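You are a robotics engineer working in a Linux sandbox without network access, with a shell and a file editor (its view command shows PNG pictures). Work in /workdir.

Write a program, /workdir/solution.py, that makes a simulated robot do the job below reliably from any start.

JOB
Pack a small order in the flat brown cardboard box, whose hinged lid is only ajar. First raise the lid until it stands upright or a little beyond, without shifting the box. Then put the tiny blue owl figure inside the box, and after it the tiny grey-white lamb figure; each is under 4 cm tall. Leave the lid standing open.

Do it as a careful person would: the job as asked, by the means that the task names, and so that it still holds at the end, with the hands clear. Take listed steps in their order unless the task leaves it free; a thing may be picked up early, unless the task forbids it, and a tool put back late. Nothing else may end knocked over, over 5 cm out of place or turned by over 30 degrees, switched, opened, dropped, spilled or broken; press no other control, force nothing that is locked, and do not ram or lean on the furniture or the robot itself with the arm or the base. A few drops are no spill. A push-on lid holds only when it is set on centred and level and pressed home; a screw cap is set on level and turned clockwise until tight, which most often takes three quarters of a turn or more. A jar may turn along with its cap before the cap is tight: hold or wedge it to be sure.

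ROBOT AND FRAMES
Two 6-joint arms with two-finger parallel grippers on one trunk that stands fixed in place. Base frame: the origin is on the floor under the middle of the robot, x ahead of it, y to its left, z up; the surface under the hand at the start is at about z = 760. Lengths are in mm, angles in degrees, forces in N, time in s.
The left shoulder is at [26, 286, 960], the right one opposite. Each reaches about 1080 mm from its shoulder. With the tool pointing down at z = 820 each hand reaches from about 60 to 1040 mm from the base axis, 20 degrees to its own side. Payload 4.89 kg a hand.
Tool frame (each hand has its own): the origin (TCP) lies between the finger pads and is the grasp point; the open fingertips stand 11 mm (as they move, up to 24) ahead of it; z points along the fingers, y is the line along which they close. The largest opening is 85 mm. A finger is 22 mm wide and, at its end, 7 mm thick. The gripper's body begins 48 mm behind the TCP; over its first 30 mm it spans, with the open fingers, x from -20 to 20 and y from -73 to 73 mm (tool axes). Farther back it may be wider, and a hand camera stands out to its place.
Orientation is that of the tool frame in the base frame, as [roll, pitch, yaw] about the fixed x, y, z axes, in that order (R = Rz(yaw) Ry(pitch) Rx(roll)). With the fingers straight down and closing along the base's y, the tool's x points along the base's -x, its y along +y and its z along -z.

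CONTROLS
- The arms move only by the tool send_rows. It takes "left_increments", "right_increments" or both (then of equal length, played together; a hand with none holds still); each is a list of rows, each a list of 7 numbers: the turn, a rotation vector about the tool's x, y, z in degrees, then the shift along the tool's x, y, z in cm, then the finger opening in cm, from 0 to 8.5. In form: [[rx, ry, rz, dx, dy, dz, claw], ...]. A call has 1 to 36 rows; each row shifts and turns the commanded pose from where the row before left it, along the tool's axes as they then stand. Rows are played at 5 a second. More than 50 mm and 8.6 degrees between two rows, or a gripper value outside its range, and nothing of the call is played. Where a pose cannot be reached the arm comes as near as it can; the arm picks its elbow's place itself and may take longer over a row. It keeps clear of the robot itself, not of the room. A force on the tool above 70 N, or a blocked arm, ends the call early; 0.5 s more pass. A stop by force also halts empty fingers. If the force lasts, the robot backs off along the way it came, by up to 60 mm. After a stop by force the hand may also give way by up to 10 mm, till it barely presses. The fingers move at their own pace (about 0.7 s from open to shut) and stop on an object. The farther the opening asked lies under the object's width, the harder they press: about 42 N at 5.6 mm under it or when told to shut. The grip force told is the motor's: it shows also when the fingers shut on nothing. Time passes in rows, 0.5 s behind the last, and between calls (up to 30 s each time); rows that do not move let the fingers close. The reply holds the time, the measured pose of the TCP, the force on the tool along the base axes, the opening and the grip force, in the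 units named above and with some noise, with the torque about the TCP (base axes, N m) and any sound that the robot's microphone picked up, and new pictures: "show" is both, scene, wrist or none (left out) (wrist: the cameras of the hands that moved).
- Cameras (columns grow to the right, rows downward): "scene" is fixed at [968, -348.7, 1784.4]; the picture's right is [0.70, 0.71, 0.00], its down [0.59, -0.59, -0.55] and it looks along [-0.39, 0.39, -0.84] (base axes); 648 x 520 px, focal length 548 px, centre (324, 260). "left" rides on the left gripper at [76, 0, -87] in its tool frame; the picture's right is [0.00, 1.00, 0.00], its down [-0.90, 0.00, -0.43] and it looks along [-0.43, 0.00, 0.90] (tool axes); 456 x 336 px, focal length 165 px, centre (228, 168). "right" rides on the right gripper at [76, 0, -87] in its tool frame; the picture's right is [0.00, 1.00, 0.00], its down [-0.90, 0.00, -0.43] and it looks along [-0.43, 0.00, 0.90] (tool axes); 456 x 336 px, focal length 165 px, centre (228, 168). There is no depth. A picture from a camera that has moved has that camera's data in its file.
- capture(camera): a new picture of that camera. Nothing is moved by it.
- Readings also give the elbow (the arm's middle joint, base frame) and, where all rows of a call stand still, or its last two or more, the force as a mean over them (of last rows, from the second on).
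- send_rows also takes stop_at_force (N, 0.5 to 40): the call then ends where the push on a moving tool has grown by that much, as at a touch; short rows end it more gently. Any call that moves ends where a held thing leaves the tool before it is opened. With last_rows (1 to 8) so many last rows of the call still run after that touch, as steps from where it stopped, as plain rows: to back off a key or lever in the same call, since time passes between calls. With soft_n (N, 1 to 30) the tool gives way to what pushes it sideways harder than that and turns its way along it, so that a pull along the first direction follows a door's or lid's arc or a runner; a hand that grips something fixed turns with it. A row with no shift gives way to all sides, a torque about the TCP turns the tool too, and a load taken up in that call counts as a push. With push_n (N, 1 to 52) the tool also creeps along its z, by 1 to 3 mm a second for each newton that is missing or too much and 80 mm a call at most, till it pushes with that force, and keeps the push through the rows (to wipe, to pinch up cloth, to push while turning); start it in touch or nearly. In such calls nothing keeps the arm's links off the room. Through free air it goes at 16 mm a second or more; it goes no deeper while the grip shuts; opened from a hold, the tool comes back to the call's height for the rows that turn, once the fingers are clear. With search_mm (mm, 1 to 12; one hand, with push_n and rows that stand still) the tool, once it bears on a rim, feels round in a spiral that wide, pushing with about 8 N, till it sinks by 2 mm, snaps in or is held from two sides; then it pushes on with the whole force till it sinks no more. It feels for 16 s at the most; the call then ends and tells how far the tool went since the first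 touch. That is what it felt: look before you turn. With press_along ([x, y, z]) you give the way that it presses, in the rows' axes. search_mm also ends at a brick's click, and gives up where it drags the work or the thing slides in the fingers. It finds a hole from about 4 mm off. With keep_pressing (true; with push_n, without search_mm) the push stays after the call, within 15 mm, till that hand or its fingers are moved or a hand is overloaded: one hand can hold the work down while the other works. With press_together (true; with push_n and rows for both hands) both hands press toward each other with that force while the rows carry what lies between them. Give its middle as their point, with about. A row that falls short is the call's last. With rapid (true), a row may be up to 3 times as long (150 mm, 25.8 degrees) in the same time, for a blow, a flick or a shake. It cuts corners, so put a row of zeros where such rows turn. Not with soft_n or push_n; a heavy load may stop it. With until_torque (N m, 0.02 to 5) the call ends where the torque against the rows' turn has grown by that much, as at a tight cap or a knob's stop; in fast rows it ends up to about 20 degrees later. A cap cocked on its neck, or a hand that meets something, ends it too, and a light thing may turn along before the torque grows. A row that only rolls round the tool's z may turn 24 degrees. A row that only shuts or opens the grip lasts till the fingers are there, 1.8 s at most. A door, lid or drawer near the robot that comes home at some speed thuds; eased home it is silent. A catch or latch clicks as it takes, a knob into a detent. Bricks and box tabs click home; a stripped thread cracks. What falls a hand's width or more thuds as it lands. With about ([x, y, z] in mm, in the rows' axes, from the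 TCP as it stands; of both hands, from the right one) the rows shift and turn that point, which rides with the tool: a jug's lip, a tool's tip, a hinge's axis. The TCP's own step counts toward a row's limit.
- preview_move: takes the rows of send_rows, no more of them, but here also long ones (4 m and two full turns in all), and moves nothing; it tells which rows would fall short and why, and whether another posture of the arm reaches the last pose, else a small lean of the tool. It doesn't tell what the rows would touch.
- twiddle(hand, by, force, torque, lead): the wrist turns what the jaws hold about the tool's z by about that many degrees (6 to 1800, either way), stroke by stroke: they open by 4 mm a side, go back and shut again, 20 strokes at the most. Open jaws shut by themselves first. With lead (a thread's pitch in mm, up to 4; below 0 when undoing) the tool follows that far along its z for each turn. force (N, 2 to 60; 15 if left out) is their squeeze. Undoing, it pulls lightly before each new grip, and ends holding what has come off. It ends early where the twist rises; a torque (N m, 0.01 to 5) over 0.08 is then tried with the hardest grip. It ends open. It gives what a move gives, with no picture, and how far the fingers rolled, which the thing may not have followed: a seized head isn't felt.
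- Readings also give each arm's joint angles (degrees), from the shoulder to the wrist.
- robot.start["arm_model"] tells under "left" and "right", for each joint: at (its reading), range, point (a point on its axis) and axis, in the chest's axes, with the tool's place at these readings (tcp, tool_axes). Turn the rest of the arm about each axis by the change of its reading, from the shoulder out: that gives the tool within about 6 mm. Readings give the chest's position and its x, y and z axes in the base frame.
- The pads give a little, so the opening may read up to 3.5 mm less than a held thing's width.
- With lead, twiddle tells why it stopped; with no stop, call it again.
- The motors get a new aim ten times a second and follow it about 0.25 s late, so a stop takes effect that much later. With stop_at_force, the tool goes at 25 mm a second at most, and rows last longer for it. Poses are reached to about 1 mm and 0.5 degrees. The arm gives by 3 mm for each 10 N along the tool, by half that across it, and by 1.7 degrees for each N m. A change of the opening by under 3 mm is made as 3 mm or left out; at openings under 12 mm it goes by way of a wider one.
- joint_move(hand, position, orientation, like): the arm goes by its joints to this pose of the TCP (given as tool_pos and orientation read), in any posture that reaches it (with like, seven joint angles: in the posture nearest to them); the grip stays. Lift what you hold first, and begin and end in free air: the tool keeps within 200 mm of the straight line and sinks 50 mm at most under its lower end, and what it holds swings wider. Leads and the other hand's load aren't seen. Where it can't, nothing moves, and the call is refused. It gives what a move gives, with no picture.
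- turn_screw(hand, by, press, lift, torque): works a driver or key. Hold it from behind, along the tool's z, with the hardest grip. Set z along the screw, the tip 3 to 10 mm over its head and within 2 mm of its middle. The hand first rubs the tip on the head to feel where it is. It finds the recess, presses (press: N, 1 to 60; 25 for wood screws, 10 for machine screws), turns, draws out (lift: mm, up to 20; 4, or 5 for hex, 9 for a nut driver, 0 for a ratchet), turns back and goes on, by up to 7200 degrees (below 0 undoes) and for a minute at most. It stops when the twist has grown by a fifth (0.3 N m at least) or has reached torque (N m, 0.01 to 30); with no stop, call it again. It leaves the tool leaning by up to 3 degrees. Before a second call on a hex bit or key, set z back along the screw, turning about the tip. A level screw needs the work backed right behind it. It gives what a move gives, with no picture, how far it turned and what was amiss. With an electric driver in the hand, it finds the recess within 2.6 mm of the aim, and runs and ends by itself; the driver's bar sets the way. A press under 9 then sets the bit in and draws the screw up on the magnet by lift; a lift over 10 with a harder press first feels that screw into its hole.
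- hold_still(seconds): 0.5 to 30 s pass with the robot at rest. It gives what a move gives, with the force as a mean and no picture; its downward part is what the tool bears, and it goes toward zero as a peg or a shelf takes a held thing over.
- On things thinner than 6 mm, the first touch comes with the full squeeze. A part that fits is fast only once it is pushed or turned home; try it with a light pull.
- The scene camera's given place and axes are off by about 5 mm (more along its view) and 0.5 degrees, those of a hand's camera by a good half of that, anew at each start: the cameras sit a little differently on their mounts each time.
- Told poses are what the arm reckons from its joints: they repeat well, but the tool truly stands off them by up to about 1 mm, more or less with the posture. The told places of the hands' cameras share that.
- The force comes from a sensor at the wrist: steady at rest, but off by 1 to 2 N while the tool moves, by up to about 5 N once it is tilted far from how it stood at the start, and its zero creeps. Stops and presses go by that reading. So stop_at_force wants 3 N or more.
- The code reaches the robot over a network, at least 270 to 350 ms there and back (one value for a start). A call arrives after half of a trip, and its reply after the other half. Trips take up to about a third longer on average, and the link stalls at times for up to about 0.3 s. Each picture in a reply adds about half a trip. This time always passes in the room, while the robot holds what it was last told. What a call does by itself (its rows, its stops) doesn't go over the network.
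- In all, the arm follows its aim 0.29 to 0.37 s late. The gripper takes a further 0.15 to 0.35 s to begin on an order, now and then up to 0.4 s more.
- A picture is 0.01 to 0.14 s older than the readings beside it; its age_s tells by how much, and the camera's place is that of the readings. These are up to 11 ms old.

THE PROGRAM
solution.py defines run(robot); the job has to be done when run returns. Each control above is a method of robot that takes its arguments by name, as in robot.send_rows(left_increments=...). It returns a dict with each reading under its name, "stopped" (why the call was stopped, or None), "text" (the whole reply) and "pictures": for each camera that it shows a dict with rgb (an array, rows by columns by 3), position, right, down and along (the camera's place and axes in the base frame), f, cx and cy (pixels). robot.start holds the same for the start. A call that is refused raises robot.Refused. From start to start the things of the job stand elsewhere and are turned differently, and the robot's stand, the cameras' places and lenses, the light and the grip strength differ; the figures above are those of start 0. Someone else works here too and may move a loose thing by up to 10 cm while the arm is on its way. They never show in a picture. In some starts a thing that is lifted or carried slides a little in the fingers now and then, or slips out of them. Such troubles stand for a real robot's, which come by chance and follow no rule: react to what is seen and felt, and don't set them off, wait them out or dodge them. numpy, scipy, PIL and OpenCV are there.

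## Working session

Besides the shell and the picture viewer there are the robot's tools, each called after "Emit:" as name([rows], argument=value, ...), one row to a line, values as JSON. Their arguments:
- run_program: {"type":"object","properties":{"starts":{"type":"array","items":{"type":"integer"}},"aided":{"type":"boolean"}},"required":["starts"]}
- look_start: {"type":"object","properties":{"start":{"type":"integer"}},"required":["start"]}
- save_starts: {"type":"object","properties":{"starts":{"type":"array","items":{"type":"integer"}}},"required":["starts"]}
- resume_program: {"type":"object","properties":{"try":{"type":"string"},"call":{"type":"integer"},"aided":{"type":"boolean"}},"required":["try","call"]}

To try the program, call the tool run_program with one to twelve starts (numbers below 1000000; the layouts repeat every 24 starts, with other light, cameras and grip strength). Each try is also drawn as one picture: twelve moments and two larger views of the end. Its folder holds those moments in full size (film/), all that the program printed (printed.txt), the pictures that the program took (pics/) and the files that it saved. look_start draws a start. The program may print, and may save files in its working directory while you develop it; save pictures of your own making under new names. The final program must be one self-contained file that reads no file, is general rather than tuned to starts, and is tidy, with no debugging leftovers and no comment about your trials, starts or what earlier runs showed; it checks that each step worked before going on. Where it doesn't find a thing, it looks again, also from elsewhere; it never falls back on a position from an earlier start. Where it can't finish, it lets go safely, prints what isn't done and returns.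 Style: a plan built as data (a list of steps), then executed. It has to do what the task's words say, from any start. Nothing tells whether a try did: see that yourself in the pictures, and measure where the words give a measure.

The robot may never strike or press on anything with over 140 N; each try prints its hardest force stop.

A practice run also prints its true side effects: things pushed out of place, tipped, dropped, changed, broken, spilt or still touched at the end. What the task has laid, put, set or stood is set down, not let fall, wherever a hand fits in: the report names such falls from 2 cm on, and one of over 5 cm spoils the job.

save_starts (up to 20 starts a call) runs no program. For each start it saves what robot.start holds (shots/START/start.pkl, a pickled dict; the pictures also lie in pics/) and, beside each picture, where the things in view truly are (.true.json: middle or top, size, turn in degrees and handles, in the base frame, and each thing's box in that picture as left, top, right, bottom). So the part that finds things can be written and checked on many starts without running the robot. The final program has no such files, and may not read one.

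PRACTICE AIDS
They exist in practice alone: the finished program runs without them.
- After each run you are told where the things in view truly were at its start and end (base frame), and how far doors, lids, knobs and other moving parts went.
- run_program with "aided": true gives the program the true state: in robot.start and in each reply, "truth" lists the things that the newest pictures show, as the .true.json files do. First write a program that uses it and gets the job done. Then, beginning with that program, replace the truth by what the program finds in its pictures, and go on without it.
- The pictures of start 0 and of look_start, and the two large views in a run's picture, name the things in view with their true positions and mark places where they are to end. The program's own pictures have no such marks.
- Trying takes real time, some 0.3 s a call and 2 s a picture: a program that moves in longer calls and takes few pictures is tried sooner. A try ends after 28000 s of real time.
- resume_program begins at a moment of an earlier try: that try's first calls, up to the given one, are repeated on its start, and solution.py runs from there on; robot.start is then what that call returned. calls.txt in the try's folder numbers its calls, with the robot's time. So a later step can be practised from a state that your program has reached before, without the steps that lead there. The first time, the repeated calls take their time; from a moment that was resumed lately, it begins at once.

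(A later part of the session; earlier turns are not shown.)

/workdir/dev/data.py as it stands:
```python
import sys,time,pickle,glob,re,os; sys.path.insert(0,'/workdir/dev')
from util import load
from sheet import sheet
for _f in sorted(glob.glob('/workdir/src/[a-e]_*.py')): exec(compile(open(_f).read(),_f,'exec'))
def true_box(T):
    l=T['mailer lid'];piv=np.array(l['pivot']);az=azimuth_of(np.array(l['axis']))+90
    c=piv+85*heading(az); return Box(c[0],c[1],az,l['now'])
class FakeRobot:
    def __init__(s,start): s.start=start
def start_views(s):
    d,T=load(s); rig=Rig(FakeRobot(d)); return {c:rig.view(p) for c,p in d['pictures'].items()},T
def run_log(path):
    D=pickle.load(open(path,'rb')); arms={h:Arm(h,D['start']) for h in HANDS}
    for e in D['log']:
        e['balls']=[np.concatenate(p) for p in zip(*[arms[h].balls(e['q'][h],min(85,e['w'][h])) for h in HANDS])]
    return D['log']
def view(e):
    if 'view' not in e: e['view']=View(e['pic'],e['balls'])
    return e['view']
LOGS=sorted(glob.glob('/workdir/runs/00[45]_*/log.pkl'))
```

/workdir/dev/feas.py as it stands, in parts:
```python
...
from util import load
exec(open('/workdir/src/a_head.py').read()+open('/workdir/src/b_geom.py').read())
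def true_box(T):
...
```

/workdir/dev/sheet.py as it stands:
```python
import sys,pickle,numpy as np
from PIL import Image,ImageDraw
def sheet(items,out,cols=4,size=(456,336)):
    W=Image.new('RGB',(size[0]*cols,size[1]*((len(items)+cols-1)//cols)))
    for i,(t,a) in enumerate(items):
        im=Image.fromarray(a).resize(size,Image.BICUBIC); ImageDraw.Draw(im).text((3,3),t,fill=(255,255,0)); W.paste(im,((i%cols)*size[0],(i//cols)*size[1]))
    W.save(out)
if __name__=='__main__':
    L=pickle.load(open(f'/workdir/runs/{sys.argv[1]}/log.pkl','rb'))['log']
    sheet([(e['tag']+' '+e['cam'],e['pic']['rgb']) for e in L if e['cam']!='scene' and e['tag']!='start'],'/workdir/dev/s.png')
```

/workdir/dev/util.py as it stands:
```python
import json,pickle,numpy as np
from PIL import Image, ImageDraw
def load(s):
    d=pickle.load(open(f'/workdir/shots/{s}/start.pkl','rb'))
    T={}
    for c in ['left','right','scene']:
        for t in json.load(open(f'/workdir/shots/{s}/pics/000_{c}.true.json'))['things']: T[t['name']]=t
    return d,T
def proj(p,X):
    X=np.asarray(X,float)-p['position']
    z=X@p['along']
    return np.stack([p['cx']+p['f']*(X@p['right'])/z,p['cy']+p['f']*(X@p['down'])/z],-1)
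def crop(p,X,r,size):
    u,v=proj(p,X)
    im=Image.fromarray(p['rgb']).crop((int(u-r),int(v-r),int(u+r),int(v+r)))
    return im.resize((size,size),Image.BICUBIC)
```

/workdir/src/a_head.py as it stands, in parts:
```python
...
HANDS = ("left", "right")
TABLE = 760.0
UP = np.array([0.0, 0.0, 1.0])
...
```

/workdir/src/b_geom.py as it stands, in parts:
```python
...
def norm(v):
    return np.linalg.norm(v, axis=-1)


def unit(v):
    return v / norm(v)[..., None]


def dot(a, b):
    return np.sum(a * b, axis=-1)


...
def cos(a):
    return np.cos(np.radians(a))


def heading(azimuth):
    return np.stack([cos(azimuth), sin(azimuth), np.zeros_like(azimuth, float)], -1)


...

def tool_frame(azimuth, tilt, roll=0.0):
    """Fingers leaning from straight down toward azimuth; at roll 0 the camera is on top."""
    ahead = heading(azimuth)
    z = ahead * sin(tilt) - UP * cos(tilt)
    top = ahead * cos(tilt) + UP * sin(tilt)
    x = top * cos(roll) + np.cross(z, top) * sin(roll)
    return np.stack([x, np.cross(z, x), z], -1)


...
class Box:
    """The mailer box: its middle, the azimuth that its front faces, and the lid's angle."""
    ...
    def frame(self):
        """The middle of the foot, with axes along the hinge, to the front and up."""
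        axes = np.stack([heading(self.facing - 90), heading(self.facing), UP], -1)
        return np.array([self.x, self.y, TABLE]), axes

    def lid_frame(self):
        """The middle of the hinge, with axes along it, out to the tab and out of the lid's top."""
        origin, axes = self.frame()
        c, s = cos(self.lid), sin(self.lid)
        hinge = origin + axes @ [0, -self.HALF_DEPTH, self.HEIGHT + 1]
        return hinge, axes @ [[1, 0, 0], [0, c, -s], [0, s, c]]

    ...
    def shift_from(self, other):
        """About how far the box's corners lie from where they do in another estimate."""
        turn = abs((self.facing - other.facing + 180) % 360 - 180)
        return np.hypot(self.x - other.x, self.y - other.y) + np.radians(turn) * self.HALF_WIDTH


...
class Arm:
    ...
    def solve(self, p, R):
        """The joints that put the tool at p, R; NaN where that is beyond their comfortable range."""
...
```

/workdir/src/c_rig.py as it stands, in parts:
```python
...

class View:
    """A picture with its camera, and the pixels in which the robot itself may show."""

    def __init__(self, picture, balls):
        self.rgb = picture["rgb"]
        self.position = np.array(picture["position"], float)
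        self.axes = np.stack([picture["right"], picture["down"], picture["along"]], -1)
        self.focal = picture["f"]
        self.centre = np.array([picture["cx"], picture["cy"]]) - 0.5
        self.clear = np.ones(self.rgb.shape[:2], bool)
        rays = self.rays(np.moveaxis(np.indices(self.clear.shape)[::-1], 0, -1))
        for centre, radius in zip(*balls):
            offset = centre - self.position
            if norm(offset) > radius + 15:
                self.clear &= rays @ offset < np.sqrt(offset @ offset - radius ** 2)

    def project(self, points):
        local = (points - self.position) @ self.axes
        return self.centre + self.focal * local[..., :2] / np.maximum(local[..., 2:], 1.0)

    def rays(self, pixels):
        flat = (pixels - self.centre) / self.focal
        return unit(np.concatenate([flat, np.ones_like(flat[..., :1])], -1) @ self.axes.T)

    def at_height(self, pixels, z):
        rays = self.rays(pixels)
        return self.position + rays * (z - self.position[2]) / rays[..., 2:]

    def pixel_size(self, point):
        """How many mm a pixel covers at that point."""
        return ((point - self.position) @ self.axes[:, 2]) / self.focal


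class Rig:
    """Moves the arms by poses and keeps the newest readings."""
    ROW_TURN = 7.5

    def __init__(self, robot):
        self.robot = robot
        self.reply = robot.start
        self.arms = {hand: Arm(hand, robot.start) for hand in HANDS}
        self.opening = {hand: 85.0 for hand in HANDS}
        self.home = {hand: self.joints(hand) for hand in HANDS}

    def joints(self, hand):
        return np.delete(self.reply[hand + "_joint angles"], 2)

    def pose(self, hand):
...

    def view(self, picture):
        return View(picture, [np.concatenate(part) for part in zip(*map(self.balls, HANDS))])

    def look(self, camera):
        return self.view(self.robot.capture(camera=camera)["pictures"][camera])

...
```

View /workdir/dev/s.png

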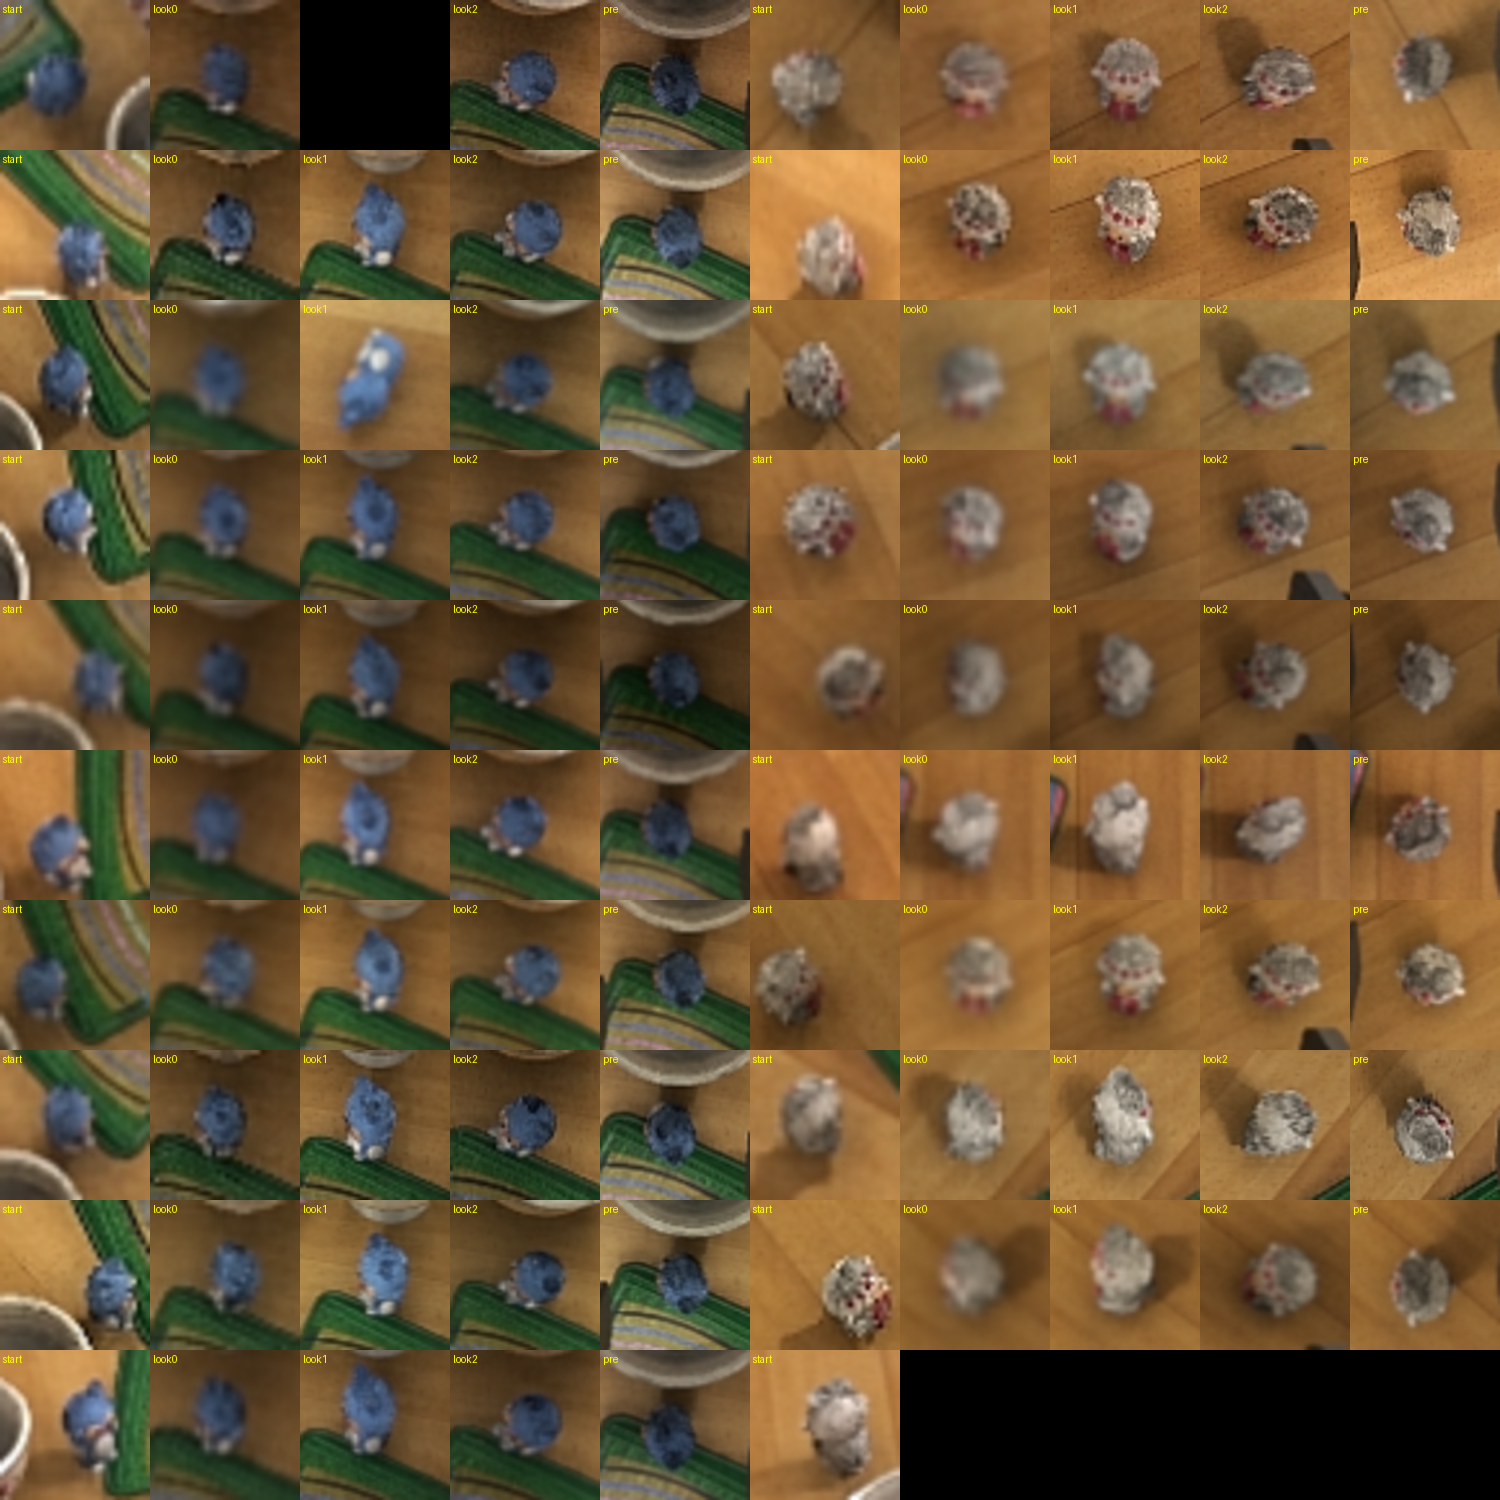

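```bash
cd /workdir; python3 - <<'E'
s=open('src/c_rig.py').read()
a=s.index("class View:"); b=s.index("class Rig:")
s=s[:a]+'''class View:
    """A picture with its camera.

    tone holds, for each pixel, the logarithms of green, red/green and green/blue, less those of
    the table's wood in this camera. clear marks the pixels in which the robot does not show.
    """

    def __init__(self, camera, picture, balls, wood=None):
        self.camera = camera
        self.rgb = picture["rgb"]
        self.position = np.array(picture["position"], float)
        self.axes = np.stack([picture["right"], picture["down"], picture["along"]], -1)
        self.focal = picture["f"]
        self.centre = np.array([picture["cx"], picture["cy"]]) - 0.5
        self.clear = np.ones(self.rgb.shape[:2], np.float32)
        rays = self.rays(self.pixels())
        for centre, radius in zip(*balls):
            offset = centre - self.position
            if norm(offset) > radius + 15:
                self.clear *= rays @ offset < np.sqrt(offset @ offset - radius ** 2)
        red, green, blue = cv2.split(np.log(cv2.GaussianBlur(self.rgb.astype(np.float32), (0, 0), 0.8) + 4))
        tone = cv2.merge([green, red - green, green - blue])
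        if wood is None:
            seen = self.sample(tone * self.clear[..., None], self.project(table_grid(15.0))).reshape(-1, 3)
            wood = np.median(seen[(seen[:, 1] > 0.12) & (seen[:, 2] - seen[:, 1] > 0.1)], axis=0)
        self.wood = wood
        self.tone = tone - wood

    def pixels(self):
        return np.moveaxis(np.indices(self.clear.shape)[::-1], 0, -1)

    def project(self, points):
        local = (points - self.position) @ self.axes
        return self.centre + self.focal * local[..., :2] / np.maximum(local[..., 2:], 1.0)

    def rays(self, pixels):
        flat = (pixels - self.centre) / self.focal
        return unit(np.concatenate([flat, np.ones_like(flat[..., :1])], -1) @ self.axes.T)

    def at_height(self, pixels, z):
        rays = self.rays(pixels)
        return self.position + rays * (z - self.position[2]) / np.minimum(rays[..., 2:], -1e-3)

    def pixel_size(self, points):
        """How many mm a pixel covers at these points."""
        return (points - self.position) @ self.axes[:, 2] / self.focal

    @staticmethod
    def sample(image, pixels):
        """The image's values at these pixels; zero outside it."""
        flat = pixels.reshape(-1, 2)
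        spots = np.resize(flat, (len(flat) // 1024 + 1, 1024, 2)).astype(np.float32).clip(-9, 9999)
        values = cv2.remap(image, spots, None, cv2.INTER_LINEAR).reshape(-1, *image.shape[2:])
        return values[:len(flat)].reshape(pixels.shape[:-1] + image.shape[2:])


'''+s[b:]
s=s.replace('''        self.home = {hand: self.joints(hand) for hand in HANDS}
''','''        self.home = {hand: self.joints(hand) for hand in HANDS}
        self.wood = {}
        self.first_views = {camera: self.view(camera, picture) for camera, picture in robot.start["pictures"].items()}
        self.wood = {camera: view.wood for camera, view in self.first_views.items()}
''')
s=s.replace('''    def view(self, picture):
        return View(picture, [np.concatenate(part) for part in zip(*map(self.balls, HANDS))])
''','''    def view(self, camera, picture):
        balls = [np.concatenate(part) for part in zip(*map(self.balls, HANDS))]
        return View(camera, picture, balls, self.wood.get(camera))
''').replace("self.view(self.robot.capture","self.view(camera, self.robot.capture")
open('src/c_rig.py','w').write(s)
s=open('src/b_geom.py').read()
s=s.replace('''def tool_frame(''','''def grid(xs, ys, z):
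    """Points at height z, by rows along x and columns along y."""
    return np.stack(np.broadcast_arrays(xs[:, None], ys[None, :], z), -1).astype(float)


def table_grid(step):
    """Points on the part of the table that the hands can reach."""
    return grid(np.arange(200, 1130, step), np.arange(-750, 750, step), TABLE)


def tool_frame(''',1)
open('src/b_geom.py','w').write(s)
s=open('dev/data.py').read()
s=s.replace("return {c:rig.view(p) for c,p in d['pictures'].items()},T","return rig.first_views,T")
s=s.replace("    return D['log']","    W={e['cam']:View(e['cam'],e['pic'],e['balls']).wood for e in D['log'] if e['tag']=='start'}\n    for e in D['log']: e['wood']=W[e['cam']]\n    return D['log']")
s=s.replace("e['view']=View(e['pic'],e['balls'])","e['view']=View(e['cam'],e['pic'],e['balls'],e['wood'])")
open('dev/data.py','w').write(s)
E
cat > src/d_box.py <<'E'
# ---------------------------------------------------------------- seeing the box

def yellowness(tone):
    return tone[..., 2] - tone[..., 1]


def cardboard(view):
    """For each pixel, how like cardboard it is: as red as the wood, but less yellow."""
    tone = cv2.GaussianBlur(view.tone, (0, 0), 1.0)
    return np.exp(-((yellowness(tone) + 0.15) / 0.085) ** 4 - (tone[..., 1] / 0.2) ** 4)


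def box_panels(box):
    """The box's flat panels, each as a corner and two sides."""
    w, d, h = box.HALF_WIDTH, box.HALF_DEPTH, box.HEIGHT
    tab, flap = box.TAB_HALF_WIDTH, box.FLAP_HALF_WIDTH
    body = [[(-w, s * d, 0), (2 * w, 0, 0), (0, 0, h)] for s in (-1, 1)]
    body += [[(s * w, -d, 0), (0, 2 * d, 0), (0, 0, h)] for s in (-1, 1)]
    body += [[(-w, -d, 1), (2 * w, 0, 0), (0, 2 * d, 0)]]
    lid = [[(-w, 0, 0), (2 * w, 0, 0), (0, box.LID_LENGTH, 0)],
           [(-tab, box.LID_LENGTH, 0), (2 * tab, 0, 0), (0, box.TAB_END - box.LID_LENGTH, 0)],
           [(-flap, box.FLAP_AT, 0), (2 * flap, 0, 0), (0, 0, -box.FLAP_DEPTH)]]
    return np.concatenate([np.array(part) @ axes.T + np.outer([1, 0, 0], origin)
                           for part, (origin, axes) in ((body, box.frame()), (lid, box.lid_frame()))])


def box_edges(box):
    """Points along the box's edges, and the edges' directions there."""
    w, d, h = box.HALF_WIDTH, box.HALF_DEPTH, box.HEIGHT
    tab, flap, length = box.TAB_HALF_WIDTH, box.FLAP_HALF_WIDTH - 8, box.LID_LENGTH
    corners = [(-w, -d), (w, -d), (w, d), (-w, d), (-w, -d)]
    body = [[(*corner, z) for corner in corners] for z in (0, h)]
    body += [[(*corner, 0), (*corner, h)] for corner in corners[:4]]
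    lid = [[(-w, 0, 0), (-w, length, 0), (-tab, length, 0), (-tab, box.TAB_END, 0),
            (tab, box.TAB_END, 0), (tab, length, 0), (w, length, 0), (w, 0, 0)],
           [(-flap, box.FLAP_AT, -box.FLAP_DEPTH), (flap, box.FLAP_AT, -box.FLAP_DEPTH)]]
    points, directions = [], []
    for lines, (origin, axes) in ((body, box.frame()), (lid, box.lid_frame())):
        for line in map(np.array, lines):
            for a, b in zip(line, line[1:]):
                count = int(norm(b - a) / 7)
                points.append(origin + np.linspace(a, b, 2 * count + 1)[1::2] @ axes.T)
                directions += [axes @ unit(b - a)] * count
    return np.concatenate(points), np.array(directions)


def hidden_by(box, points, eye):
    """Which of the points the box's panels hide from the eye."""
    hidden = np.zeros(points.shape[:-1], bool)
    for corner, a, b in box_panels(box):
        to_panel = np.linalg.inv([a, b, unit(np.cross(a, b))])
        near, far = (eye - corner) @ to_panel, (points - corner) @ to_panel
        crosses = (near[2] * far[..., 2] < 0) & (abs(far[..., 2]) > 1.5)
        share = near[2] / np.where(crosses, near[2] - far[..., 2], 1.0)
        hit = (near + (far - near) * share[..., None])[..., :2]
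        hidden |= crosses & np.all((hit > 0) & (hit < 1), -1)
    return hidden


def edge_strength(view, pixels, normals, reach):
    """How clearly, from 0 to 1, a cardboard edge runs through each pixel moved along its normal."""
    offsets = np.arange(-reach - 1.5, reach + 1.6, 0.5)
    spots = pixels[:, None] + offsets[:, None] * normals[:, None]
    along = normals[:, None, ::-1] * [1, -1]
    tone = np.mean([view.sample(view.tone, spots + k * along) for k in (-1.5, 0, 1.5)], axis=0)
    before, after = tone[:, :-6], tone[:, 6:]
    change = np.hypot((after - before)[..., 0] / 0.25, yellowness(after - before) / 0.08)
    brown = np.maximum(*(np.exp(-(yellowness(side) / 0.3 + 0.4) ** 4 - (side[..., 1] / 0.25) ** 4)
                         for side in (before, after)))
    clear = view.sample(view.clear, spots).min(1) > 0.99
    return offsets[3:-3], brown * change ** 2 / (1 + change ** 2), clear


def fit_box(box, views, reaches=(20, 14, 10, 7, 5, 4, 3)):
    """Draws the box's outline onto the edges in the views, each of which may be a little off.

    Returns the box and its support: the mean strength of the edges found on the outline.
    """
    fields = ("x", "y", "facing", "lid")
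    slack = [0.3 if view.camera in HANDS else 1.0 for view in views]
    shifts = np.zeros((len(views), 2))
    support = 0.0
    for reach in reaches:
        points, directions = box_edges(box)
        nudged = [box_edges(replace(box, **{field: getattr(box, field) + 1}))[0] for field in fields]
        stiffness = np.diag(np.r_[[0.05] * 4, np.repeat(0.6 / np.square(slack), 2)])
        pull = -stiffness @ np.r_[np.zeros(4), shifts.ravel()]
        found = []
        for index, view in enumerate(views):
            size = max(view.pixel_size(box.frame()[0] + box.HEIGHT * UP), 0.6)
            pixels = view.project(points)
            along = view.project(points + directions) - pixels
            normals = along[:, ::-1] * [1, -1] / (norm(along)[:, None] + 1e-9)
            offsets, strength, clear = edge_strength(view, pixels + shifts[index] / size, normals,
                                                     max(round(reach / size), 2))
            use = clear & (norm(along) * size > 0.3) & ~hidden_by(box, points, view.position)
            strength = strength[use]
            peaks = strength * (strength == ndimage.maximum_filter1d(strength, 5, axis=1))
            best = np.argmax(peaks * np.exp(-0.7 * (offsets / offsets[-1]) ** 2), axis=1)
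            miss = offsets[best] * size
            weight = peaks[np.arange(len(best)), best] ** 2 / (1 + (2 * offsets[best] / offsets[-1]) ** 2)
            slopes = np.zeros((len(miss), len(pull)))
            slopes[:, :4] = np.stack([dot(view.project(p) - pixels, normals)[use] for p in nudged], -1) * size
            slopes[:, 4 + 2 * index:6 + 2 * index] = normals[use]
            stiffness += slopes.T * weight @ slopes
            pull += slopes.T * weight @ miss
            found += list(peaks[:, abs(offsets) <= 1.5].max(1))
        step = np.linalg.solve(stiffness, pull)
        box = replace(box, **{field: float(getattr(box, field) + change) for field, change in zip(fields, step)})
        shifts += step[4:].reshape(-1, 2)
        support = np.sum(found) / (len(found) + 15)
    return box, support


def box_guesses(views, lids, near=None):
    """Poses, one for each way of facing, in which the box's panels fall on cardboard in all views."""
    likeness = [np.dstack([(cardboard(view) - 0.5) * view.clear, view.clear]) for view in views]

    def scores(centres, shape):
        seen = sum(view.sample(image, view.project(centres[:, None] + shape)).sum(1)
                   for view, image in zip(views, likeness))
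        return seen[:, 0] / (seen[:, 1] + 0.3 * len(shape))

    centres = table_grid(20.0).reshape(-1, 3)
    if near is not None:
        centres = centres[norm(centres - near.frame()[0]) < 150]
    core = np.array(list(product((-55, 0, 55), (-55, 0, 55), (5, 55))))
    centres = centres[np.argsort(-scores(centres, core))[:60]]
    centres = (centres[:, None] + grid(np.array([-5, 5]), np.array([-5, 5]), 0).reshape(-1, 3)).reshape(-1, 3)
    shares = np.array(list(product([1], (0.04, 0.5, 0.96), (0.06, 0.5, 0.94))))
    guesses = []
    for facing, lid in product(range(0, 360, 10), lids):
        shape = (shares @ box_panels(Box(0, 0, facing, lid))).reshape(-1, 3) - TABLE * UP
        score = scores(centres, shape)
        guesses.append((score.max(), Box(*centres[score.argmax(), :2], facing, lid)))
    best = []
    for _, box in sorted(guesses, key=lambda guess: -guess[0]):
        if all(cos(box.facing - other.facing) < cos(25) or box.lid != other.lid for other in best):
            best.append(box)
    return best[:4 + 2 * len(lids)]


def find_box(views, lids, near=None):
    """The box that the views support best, and its support; lids are rough angles to start from."""
    guesses = box_guesses(views, lids, near) + ([] if near is None else [near])
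    box, _ = max((fit_box(guess, views) for guess in guesses), key=lambda fit: fit[1])
    return fit_box(box, views, (7, 5, 4, 3, 3))


E
cat > dev/t3.py <<'E'
from data import *
def err(b,t): return np.round([b.x-t.x,b.y-t.y,(b.facing-t.facing+180)%360-180,b.lid-t.lid],1)
for s in range(24):
    V,T=start_views(s); t=true_box(T); vs=list(V.values()); t0=time.time()
    fits=sorted([fit_box(g,vs) for g in box_guesses(vs,(25,))],key=lambda f:-f[1])
    b,sup=fit_box(fits[0][0],vs,(7,5,4,3,3))
    wrong=max([f[1] for f in fits if f[0].shift_from(t)>25],default=0)
    print(s,err(b,t),round(sup,2),'wrong',round(wrong,2),round(time.time()-t0,1))
E
cd dev; python3 t3.py
```

```text
0 [-1.7 -1.2 -0.2 -3.6] 0.64 wrong 0.38 0.9
1 [ 1.7 -0.9 -0.4  0.2] 0.66 wrong 0.3 0.9
2 [-169.3 -685.4 -170.1   12. ] 0.23 wrong 0.2 0.8
3 [ 5.   4.3  0.5 -0.1] 0.52 wrong 0.16 0.9
4 [-2.3  0.8 -0.5 -1.3] 0.6 wrong 0.21 0.8
5 [-3.5 -2.1  0.1  0.8] 0.64 wrong 0.31 0.9
6 [-201.1 -506.2  -55.1   19. ] 0.15 wrong 0.16 0.7
7 [-7.7 15.5  9.2  1.8] 0.28 wrong 0.25 0.8
8 [-0.4 -3.8  0.1 -0. ] 0.67 wrong 0.15 0.8
9 [-187.4 -511.2  -12.1    5.1] 0.15 wrong 0.16 0.7
10 [-2.3  0.7 -0.3 -0.5] 0.63 wrong 0.15 0.9
11 [ 0.7  2.4 -0.1 -0.5] 0.66 wrong 0.18 0.9
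12 [-225.7 -605.8   -3.    -4.4] 0.12 wrong 0.13 0.7
13 [ 2.3 -3.   0.2 -1. ] 0.53 wrong 0.13 0.9
14 [-2.8 -1.6  0.1  0.4] 0.52 wrong 0.29 0.8
15 [-0.9 -0.2 -0.4 -2. ] 0.63 wrong 0.43 0.8
16 [-3.5 -0.8  0.4 -1.3] 0.52 wrong 0.21 0.8
17 [ 2.5  1.8 -0.6 -0.4] 0.69 wrong 0.13 0.8
18 [ 4.4  0.8 -0.4 -1. ] 0.63 wrong 0.24 0.8
19 [-22.8  -3.1  12.3  -9.2] 0.33 wrong 0.28 0.9
20 [-0.2  3.1  0.  -0.9] 0.64 wrong 0.18 0.8
21 [-59.4  13.9   1.2  -9.1] 0.25 wrong 0.24 0.9
22 [-3.4  0.3 -0.6 -1.1] 0.54 wrong 0.41 0.9
23 [-232.3 -432.6 -120.2    7.4] 0.09 wrong 0.09 0.8
```

```bash
cd /workdir; python3 - <<'E'
s=open('src/d_box.py').read()
a=s.index("def box_guesses"); b=s.index("def find_box")
s=s[:a]+'''def box_guesses(views, lids, near=None):
    """Poses in which the box's panels fall on cardboard in all views, and its surroundings don't."""
    likeness = [np.dstack([cardboard(view) * view.clear, view.clear]) for view in views]

    def share(centres, shapes, unseen):
        seen = sum(view.sample(image, view.project(centres[..., None, :] + shape)).sum(-2)
                   for view, image, shape in zip(views, likeness, shapes))
        return (seen[..., 0] + 8 * unseen) / (seen[..., 1] + 8)

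    centres = table_grid(20.0)
    core = np.array(list(product((-55, 0, 55), (-55, 0, 55), (5, 55))))
    ring = 175 * heading(np.arange(0, 360, 15))
    score = share(centres, [core] * len(views), 0) - 0.7 * share(centres, [ring] * len(views), 1)
    if near is not None:
        score[norm(centres - near.frame()[0]) > 150] = -2
    peaks = (score == ndimage.maximum_filter(score, 9)) & (score > score.max() - 0.25)
    steps = np.arange(-50, 51, 10.0)
    inside = np.array(list(product([1], (0.04, 0.5, 0.96), (0.06, 0.5, 0.94))))
    guesses = []
    for centre in centres[peaks][np.argsort(-score[peaks])[:3]]:
        places = centre + grid(steps, steps, 0).reshape(-1, 3)
        for facing, lid in product(range(0, 360, 10), lids):
            box = Box(centre[0], centre[1], facing, lid)
            points, directions = (part[::4] for part in box_edges(box))
            around = []
            for view in views:
                rays = unit(points - view.position)
                aside = 14 * unit(np.cross(rays, directions))
                beside = np.concatenate([points + aside, points - aside])
                behind = view.position + 3 * (beside - view.position)
                around.append(beside[~hidden_by(box, behind, view.position)] - centre)
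            shape = (inside @ box_panels(box)).reshape(-1, 3) - centre
            fit = share(places, [shape] * len(views), 0) - share(places, around, 1)
            guesses.append((fit.max(), Box(*places[fit.argmax(), :2], facing, lid)))
    best = []
    for _, box in sorted(guesses, key=lambda guess: -guess[0]):
        if all(box.shift_from(other) > 35 or box.lid != other.lid for other in best):
            best.append(box)
    return best[:4 + 2 * len(lids)]


'''+s[b:]
open('src/d_box.py','w').write(s)
E
cd dev; python3 t3.py
cat > t4.py <<'E'
from data import *
def err(b,t): return np.round([b.x-t.x,b.y-t.y,(b.facing-t.facing+180)%360-180,b.lid-t.lid],1)
rng=np.random.default_rng(0)
for p in LOGS:
    L=run_log(p); out=[]
    for tags in (['boxtop'],['ready'],['boxtop','ready'],['lidoff'],['boxopen'],['owlover'],['owlplaced'],['lamover'],['final']):
        es=[next((e for e in L if e['tag']==t and e['cam']!='scene'),None) for t in tags]
        if None in es: continue
        t=true_box(es[0]['T']); g=Box(t.x+rng.normal()*6,t.y+rng.normal()*6,t.facing+rng.normal()*2,t.lid+rng.normal()*3)
        b,sup=fit_box(g,[view(e) for e in es]); out.append(f"{'+'.join(tags)} {b.shift_from(t):.0f}/{b.lid-t.lid:.0f} s{sup:.2f}")
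    print(p[18:25],' | '.join(out))
E
python3 t4.py
```

```text
0 [-1.7 -1.3 -0.2 -3.6] 0.64 wrong 0.42 1.2
1 [ 1.8 -0.9 -0.4  0.3] 0.66 wrong 0.43 1.2
2 [ 0.3  0.  -0.  -0. ] 0.6 wrong 0.23 1.1
3 [ 5.   4.3  0.5 -0.1] 0.52 wrong 0.41 1.0
4 [-2.3  0.8 -0.5 -1.3] 0.6 wrong 0.3 1.1
5 [-3.5 -2.1  0.1  0.9] 0.64 wrong 0.41 1.0
6 [-1.  -0.8  0.5 -0.8] 0.67 wrong 0.44 1.1
7 [-0.8  2.3 -0.4 -0.7] 0.65 wrong 0.55 1.4
8 [-0.4 -3.8  0.1 -0. ] 0.67 wrong 0.41 1.2
9 [-1.   0.9 -0.7 -0. ] 0.65 wrong 0.43 1.2
10 [-2.3  0.7 -0.3 -0.5] 0.63 wrong 0.4 1.0
11 [ 0.6  2.4 -0.1 -0.4] 0.66 wrong 0.33 1.0
12 [ 1.1 -2.4  0.  -0.8] 0.5 wrong 0.38 1.1
13 [ 2.3 -3.   0.2 -1. ] 0.53 wrong 0.4 1.0
14 [-2.8 -1.6  0.  -0.2] 0.5 wrong 0.37 1.3
15 [-0.9 -0.2 -0.4 -2. ] 0.63 wrong 0.43 1.2
16 [-3.3 -0.7  0.3 -1.3] 0.51 wrong 0.51 1.4
17 [ 2.6  1.9 -0.6 -0.4] 0.69 wrong 0.48 1.1
18 [ 4.4  0.8 -0.4 -1.1] 0.63 wrong 0.43 1.2
19 [-0.1 -3.  -0.1 -0.6] 0.64 wrong 0.46 1.2
20 [-0.2  3.1  0.  -1. ] 0.65 wrong 0.36 1.1
21 [-2.3  3.7 -0.1 -1.2] 0.66 wrong 0.29 1.0
22 [-3.4  0.3 -0.6 -1. ] 0.54 wrong 0.43 1.0
23 [-2.2 -0.5 -0.2 -0.4] 0.65 wrong 0.45 1.1
start0/ boxtop 3/1 s0.51 | ready 1/-0 s0.57 | boxtop+ready 1/-0 s0.57 | lidoff 13/-7 s0.30 | boxopen 3/-6 s0.56 | owlover 5/0 s0.43 | owlplaced 5/-2 s0.46
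start1/ boxtop 2/0 s0.58 | ready 3/-0 s0.57 | boxtop+ready 2/0 s0.59 | lidoff 5/-1 s0.49 | boxopen 7/-3 s0.54 | owlover 4/3 s0.54 | owlplaced 4/3 s0.54 | lamover 4/45 s0.70 | final 2/0 s0.42
start24 boxtop 6/2 s0.48 | ready 4/-0 s0.49 | boxtop+ready 3/-1 s0.42 | lidoff 6/3 s0.39 | boxopen 6/-9 s0.54 | owlover 5/2 s0.43 | owlplaced 5/4 s0.44 | lamover 6/2 s0.47 | final 8/-0 s0.52
start26 boxtop 1/-0 s0.50 | ready 5/-0 s0.65 | boxtop+ready 3/-0 s0.61 | lidoff 5/-0 s0.61 | boxopen 2/-6 s0.58 | owlover 4/6 s0.40 | owlplaced 4/-2 s0.36 | lamover 3/-15 s0.35 | final 4/-2 s0.55
start27 boxtop 5/0 s0.46 | ready 4/-0 s0.64 | boxtop+ready 5/-0 s0.58 | lidoff 5/-0 s0.62 | boxopen 5/-18 s0.54 | owlover 7/-6 s0.40 | owlplaced 6/-4 s0.33 | lamover 3/-10 s0.28 | final 6/-1 s0.52
start28 boxtop 3/0 s0.49 | ready 4/-0 s0.60 | boxtop+ready 2/-0 s0.57 | lidoff 3/4 s0.42 | boxopen 4/-4 s0.60 | owlover 3/-17 s0.44 | owlplaced 3/-17 s0.45 | lamover 4/-10 s0.51 | final 6/-3 s0.52
start29 boxtop 2/3 s0.45 | ready 4/0 s0.25 | boxtop+ready 3/7 s0.32 | lidoff 4/1 s0.49 | boxopen 5/-4 s0.56 | owlover 1/-17 s0.39 | owlplaced 1/-18 s0.40 | lamover 14/-8 s0.24 | final 6/-1 s0.52
start30 boxtop 4/3 s0.43 | ready 4/-0 s0.47 | boxtop+ready 3/0 s0.47 | lidoff 15/5 s0.35 | boxopen 3/-11 s0.59 | owlover 4/-19 s0.57 | owlplaced 4/-21 s0.55 | lamover 3/1 s0.57 | final 1/2 s0.65
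start31 boxtop 5/-1 s0.62 | ready 4/-0 s0.74 | boxtop+ready 4/-0 s0.71 | lidoff 2/-0 s0.55 | boxopen 5/-5 s0.68 | owlover 2/-21 s0.50 | owlplaced 2/7 s0.51 | lamover 6/-7 s0.57 | final 3/-7 s0.55
start32 boxtop 6/1 s0.40 | ready 5/1 s0.45 | boxtop+ready 5/0 s0.45 | lidoff 19/-11 s0.31 | boxopen 7/-17 s0.58
```

```bash
cd /workdir/dev; cat >> data.py <<'E'
def draw_box(v,boxes,k=1):
    im=cv2.resize(v.rgb,None,fx=k,fy=k,interpolation=cv2.INTER_CUBIC)
    for b,c in zip(boxes,[(0,255,0),(0,100,255)]):
        P=box_edges(b)[0]; P=P[~hidden_by(b,P,v.position)]
        for u in (v.project(P)+0.5)*k: 
            if abs(u).max()<5000: cv2.circle(im,(int(u[0]),int(u[1])),1,c,-1)
    return im
E
cat > t5.py <<'E'
from data import *
items=[]
for r,tag in [('29','ready'),('30','lidoff'),('32','lidoff'),('27','boxopen'),('29','lamover'),('24','boxtop')]:
    L=run_log(f'/workdir/runs/005_start{r}/log.pkl'); e=next(e for e in L if e['tag']==tag and e['cam']!='scene'); t=true_box(e['T'])
    b,sup=fit_box(t,[view(e)]); items.append((f'{r} {tag} {sup:.2f}',draw_box(view(e),[b,t],2)))
sheet(items,'/workdir/dev/s.png',3,(640,472))
E
python3 t5.py
```

```text
(no output)
```

View /workdir/dev/s.png

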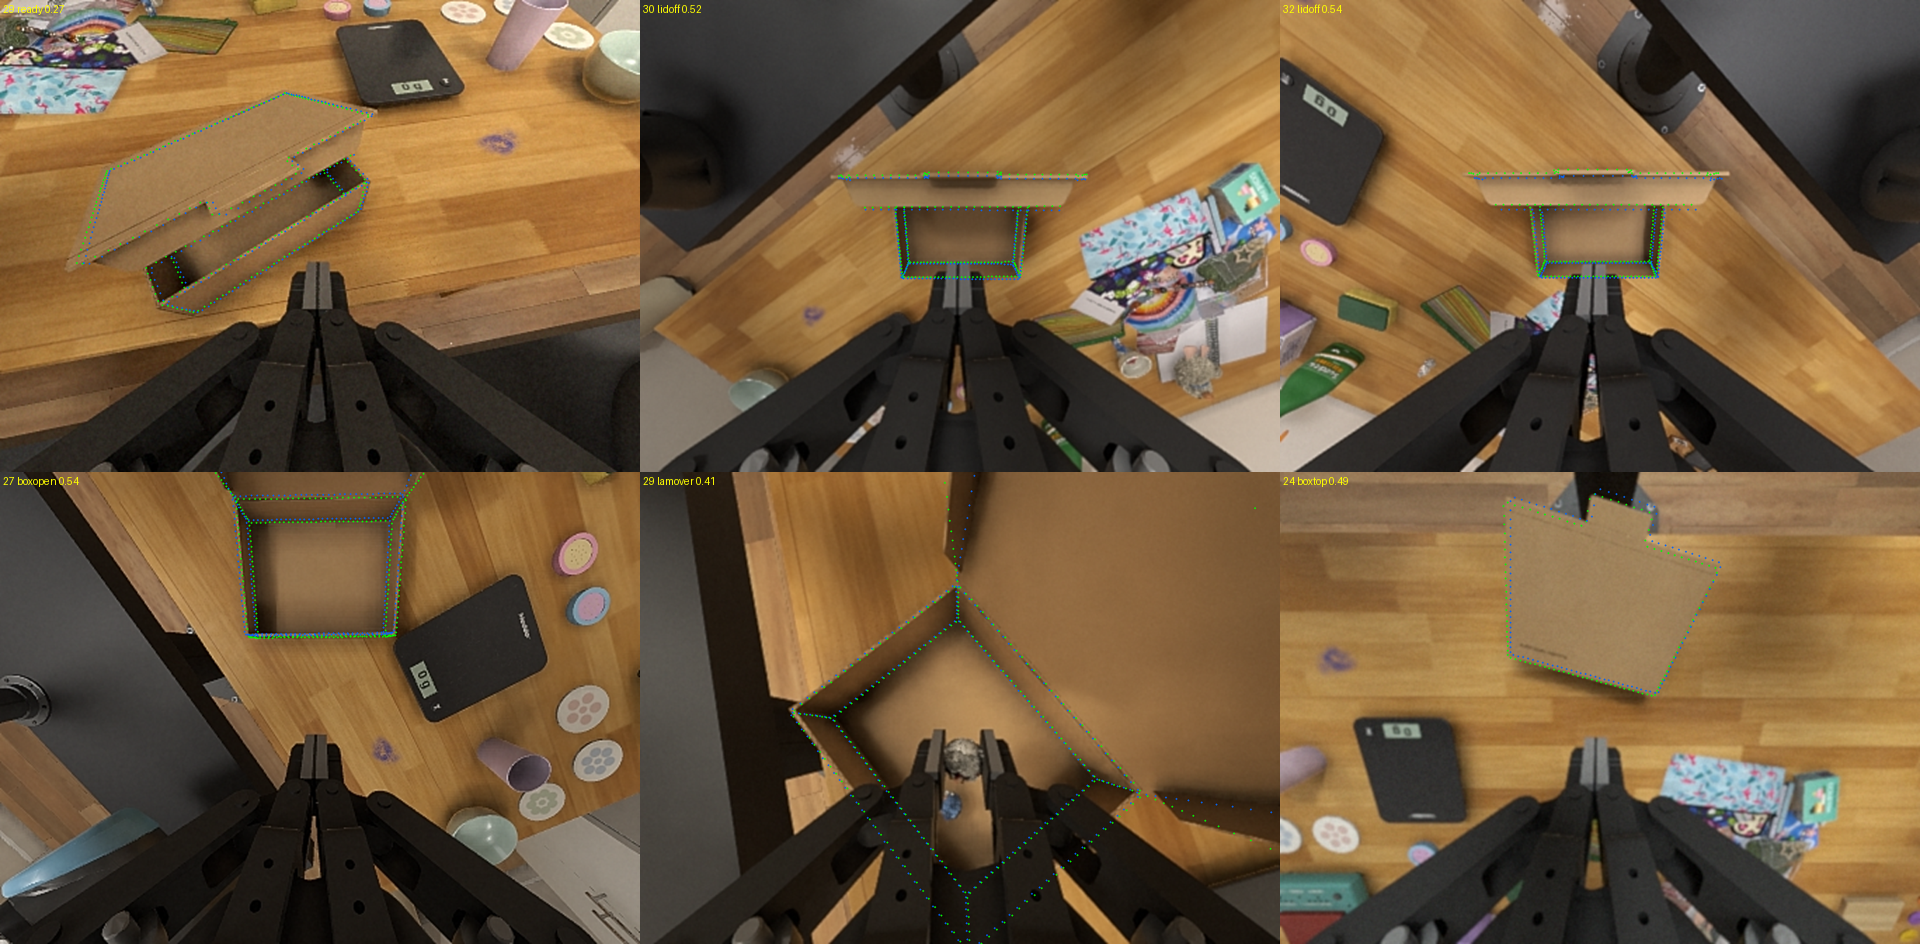

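```bash
cd /workdir; python3 - <<'E'
s=open('src/d_box.py').read()
s=s.replace('''    w, d, h = box.HALF_WIDTH, box.HALF_DEPTH, box.HEIGHT
    tab, flap = box.TAB_HALF_WIDTH, box.FLAP_HALF_WIDTH
''','''    w, d, h = box.HALF_WIDTH, box.HALF_DEPTH - box.WALL / 2, box.HEIGHT
    tab, flap, side = box.TAB_HALF_WIDTH, box.FLAP_HALF_WIDTH, w - box.WALL / 2
''').replace('''    body += [[(s * w, -d, 0), (0, 2 * d, 0), (0, 0, h)] for s in (-1, 1)]
    body += [[(-w, -d, 1), (2 * w, 0, 0), (0, 2 * d, 0)]]
''','''    body += [[(s * side, -d, 0), (0, 2 * d, 0), (0, 0, h)] for s in (-1, 1)]
    body += [[(-side, -d, 2), (2 * side, 0, 0), (0, 2 * d, 0)]]
''')
a=s.index("def fit_box"); b=s.index("def box_guesses")
s=s[:a]+'''def fit_box(box, views, reaches=(20, 14, 10, 7, 5, 4, 3), fit_lid=True):
    """Draws the box's outline onto the edges in the views, whose cameras may sit a little off.

    Returns the box and its support: the mean strength of the edges found on the outline.
    """
    fields = ("x", "y", "facing", "lid")
    cameras = sorted({view.camera for view in views})
    play = np.concatenate([(0.3, 0.3, 0.6) if camera in HANDS else (1.2, 1.2, 1.2) for camera in cameras])
    mounts = np.zeros(len(play))
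    support = 0.0
    for reach in reaches:
        points, directions = box_edges(box)
        nudged = [box_edges(replace(box, **{field: getattr(box, field) + 1}))[0] for field in fields]
        stiffness = np.diag(np.r_[0.05, 0.05, 0.2, 2.0 if fit_lid else 1e9, 0.05 / play ** 2])
        pull = -stiffness @ np.r_[np.zeros(4), mounts]
        found = []
        for view in views:
            mount = 3 * cameras.index(view.camera) + np.arange(3)
            shift = view.axes @ mounts[mount]
            pixels = view.project(points + shift)
            along = view.project(points + shift + directions) - pixels
            normals = along[:, ::-1] * [1, -1] / (norm(along)[:, None] + 1e-9)
            size = max(np.median(view.pixel_size(points)), 0.6)
            offsets, strength, clear = edge_strength(view, pixels, normals, max(round(reach / size), 2))
            use = clear & (norm(along) * size > 0.3) & ~hidden_by(box, points + shift, view.position)
            strength = strength[use]
            peaks = strength * (strength == ndimage.maximum_filter1d(strength, 5, axis=1))
            best = np.argmax(peaks * np.exp(-0.7 * (offsets / offsets[-1]) ** 2), axis=1)
            weight = peaks[np.arange(len(best)), best] ** 2 / (1 + (2 * offsets[best] / offsets[-1]) ** 2)
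            moved = nudged + [points + axis for axis in view.axes.T]
            slopes = np.zeros((len(best), len(pull)))
            slopes[:, np.r_[:4, 4 + mount]] = np.stack(
                [dot(view.project(p + shift) - pixels, normals)[use] for p in moved], -1)
            stiffness += slopes.T * weight @ slopes
            pull += slopes.T * weight @ offsets[best]
            found += list(peaks[:, abs(offsets) <= max(1.5, 2.5 / size)].max(1))
        step = np.linalg.solve(stiffness, pull)
        box = replace(box, **{field: float(getattr(box, field) + change) for field, change in zip(fields, step)})
        mounts += step[4:]
        support = np.sum(found) / (len(found) + 10)
    return box, support


'''+s[b:]
s=s.replace("return fit_box(box, views, (7, 5, 4, 3, 3))","return fit_box(box, views, (10, 7, 5, 4, 3, 3))")
open('src/d_box.py','w').write(s)
E
cd dev; sed -i "s/b,sup=fit_box(g,\[view(e) for e in es\])/b,sup=fit_box(g,[view(e) for e in es],fit_lid=tags[0][:3] not in ('owl','lam'))/; s/\['boxopen'\],/['lidoff','boxopen'],/" t4.py; python3 t3.py | awk '{printf "%s; ", $0} END {print ""}'; python3 t4.py
```

```text
0 [-0.5 -1.5 -0.2 -3.9] 0.68 wrong 0.44 1.1; 1 [ 2.7 -1.1 -0.1 -0.9] 0.66 wrong 0.43 1.1; 2 [ 2.   1.5 -0.1 -1.2] 0.63 wrong 0.32 1.1; 3 [ 6.9  4.7  0.3 -1.2] 0.52 wrong 0.37 0.9; 4 [-0.6  0.3 -0.4 -1.5] 0.61 wrong 0.27 1.0; 5 [-3.1 -1.8 -0.1  0.5] 0.65 wrong 0.43 0.9; 6 [-0.4 -0.8  0.5 -1. ] 0.67 wrong 0.45 1.0; 7 [ 1.5  2.4 -0.6 -1.3] 0.66 wrong 0.56 1.2; 8 [ 1.1 -5.4 -0.  -0.2] 0.68 wrong 0.41 1.0; 9 [ 1.6  1.2 -0.2 -0.3] 0.65 wrong 0.43 1.2; 10 [-1.8 -0.8 -0.3 -0.7] 0.64 wrong 0.45 0.9; 11 [ 2.1  2.6 -0.1 -0.7] 0.66 wrong 0.25 1.0; 12 [ 1.2  2.8 -0.5 -1. ] 0.62 wrong 0.47 1.0; 13 [ 3.5 -3.6 -0.  -1.1] 0.55 wrong 0.4 1.0; 14 [ 0.  -0.4 -0.1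 -1.6] 0.55 wrong 0.37 1.2; 15 [ 0.4  0.5 -0.3 -2.5] 0.62 wrong 0.43 1.2; 16 [-1.4 -1.5  0.1 -1.8] 0.5 wrong 0.41 1.3; 17 [ 2.1  3.3 -0.3 -0.3] 0.69 wrong 0.48 1.1; 18 [ 3.9  0.  -0.4 -1.1] 0.65 wrong 0.46 1.1; 19 [ 2.9 -7.3  0.2 -0.7] 0.59 wrong 0.47 1.1; 20 [ 0.9  2.6 -0.  -1.3] 0.66 wrong 0.38 1.2; 21 [-1.2  3.7 -0.3 -1.5] 0.65 wrong 0.45 1.0; 22 [-2.2  1.5 -0.5 -1. ] 0.59 wrong 0.43 1.0; 23 [-0.6 -0.6 -0.2 -0.5] 0.66 wrong 0.48 1.1; 
start0/ boxtop 3/0 s0.54 | ready 1/-0 s0.56 | boxtop+ready 1/-0 s0.57 | lidoff 13/-8 s0.24 | lidoff+boxopen 4/-1 s0.68 | owlover 8/1 s0.55 | owlplaced 5/-3 s0.54
start1/ boxtop 3/-1 s0.61 | ready 4/-0 s0.59 | boxtop+ready 3/-0 s0.61 | lidoff 4/-0 s0.54 | lidoff+boxopen 8/4 s0.53 | owlover 3/-4 s0.61 | owlplaced 3/1 s0.66 | lamover 3/-2 s0.72 | final 6/1 s0.51
start24 boxtop 7/1 s0.50 | ready 3/1 s0.46 | boxtop+ready 3/-1 s0.51 | lidoff 5/5 s0.38 | lidoff+boxopen 6/-1 s0.68 | owlover 2/4 s0.50 | owlplaced 3/5 s0.48 | lamover 5/3 s0.56 | final 9/-0 s0.62
start26 boxtop 1/-1 s0.52 | ready 4/-0 s0.63 | boxtop+ready 3/-0 s0.63 | lidoff 5/-0 s0.64 | lidoff+boxopen 3/1 s0.73 | owlover 3/-4 s0.57 | owlplaced 4/1 s0.64 | lamover 19/1 s0.49 | final 4/-1 s0.72
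start27 boxtop 5/-1 s0.53 | ready 3/-0 s0.66 | boxtop+ready 3/-1 s0.64 | lidoff 5/-0 s0.68 | lidoff+boxopen 4/-9 s0.42 | owlover 3/-7 s0.41 | owlplaced 8/-1 s0.33 | lamover 8/-4 s0.37 | final 5/-4 s0.69
start28 boxtop 3/-1 s0.51 | ready 4/-0 s0.59 | boxtop+ready 3/-0 s0.51 | lidoff 3/4 s0.36 | lidoff+boxopen 5/-3 s0.53 | owlover 3/5 s0.50 | owlplaced 2/2 s0.62 | lamover 5/2 s0.40 | final 3/-1 s0.57
start29 boxtop 1/2 s0.44 | ready 2/-0 s0.55 | boxtop+ready 1/6 s0.36 | lidoff 2/1 s0.64 | lidoff+boxopen 5/-1 s0.67 | owlover 9/-4 s0.35 | owlplaced 3/-4 s0.52 | lamover 22/-3 s0.28 | final 6/0 s0.64
start30 boxtop 2/1 s0.52 | ready 4/-1 s0.63 | boxtop+ready 4/-1 s0.61 | lidoff 15/6 s0.43 | lidoff+boxopen 4/0 s0.68 | owlover 3/-1 s0.71 | owlplaced 3/3 s0.73 | lamover 4/-0 s0.71 | final 2/2 s0.78
start31 boxtop 4/-1 s0.64 | ready 6/-0 s0.61 | boxtop+ready 3/-1 s0.71 | lidoff 4/2 s0.73 | lidoff+boxopen 6/0 s0.71 | owlover 2/-11 s0.70 | owlplaced 2/-2 s0.71 | lamover 8/-1 s0.70 | final 3/-1 s0.63
start32 boxtop 6/-0 s0.54 | ready 4/-1 s0.64 | boxtop+ready 5/-1 s0.61 | lidoff 15/-10 s0.36 | lidoff+boxopen 5/0 s0.72
```

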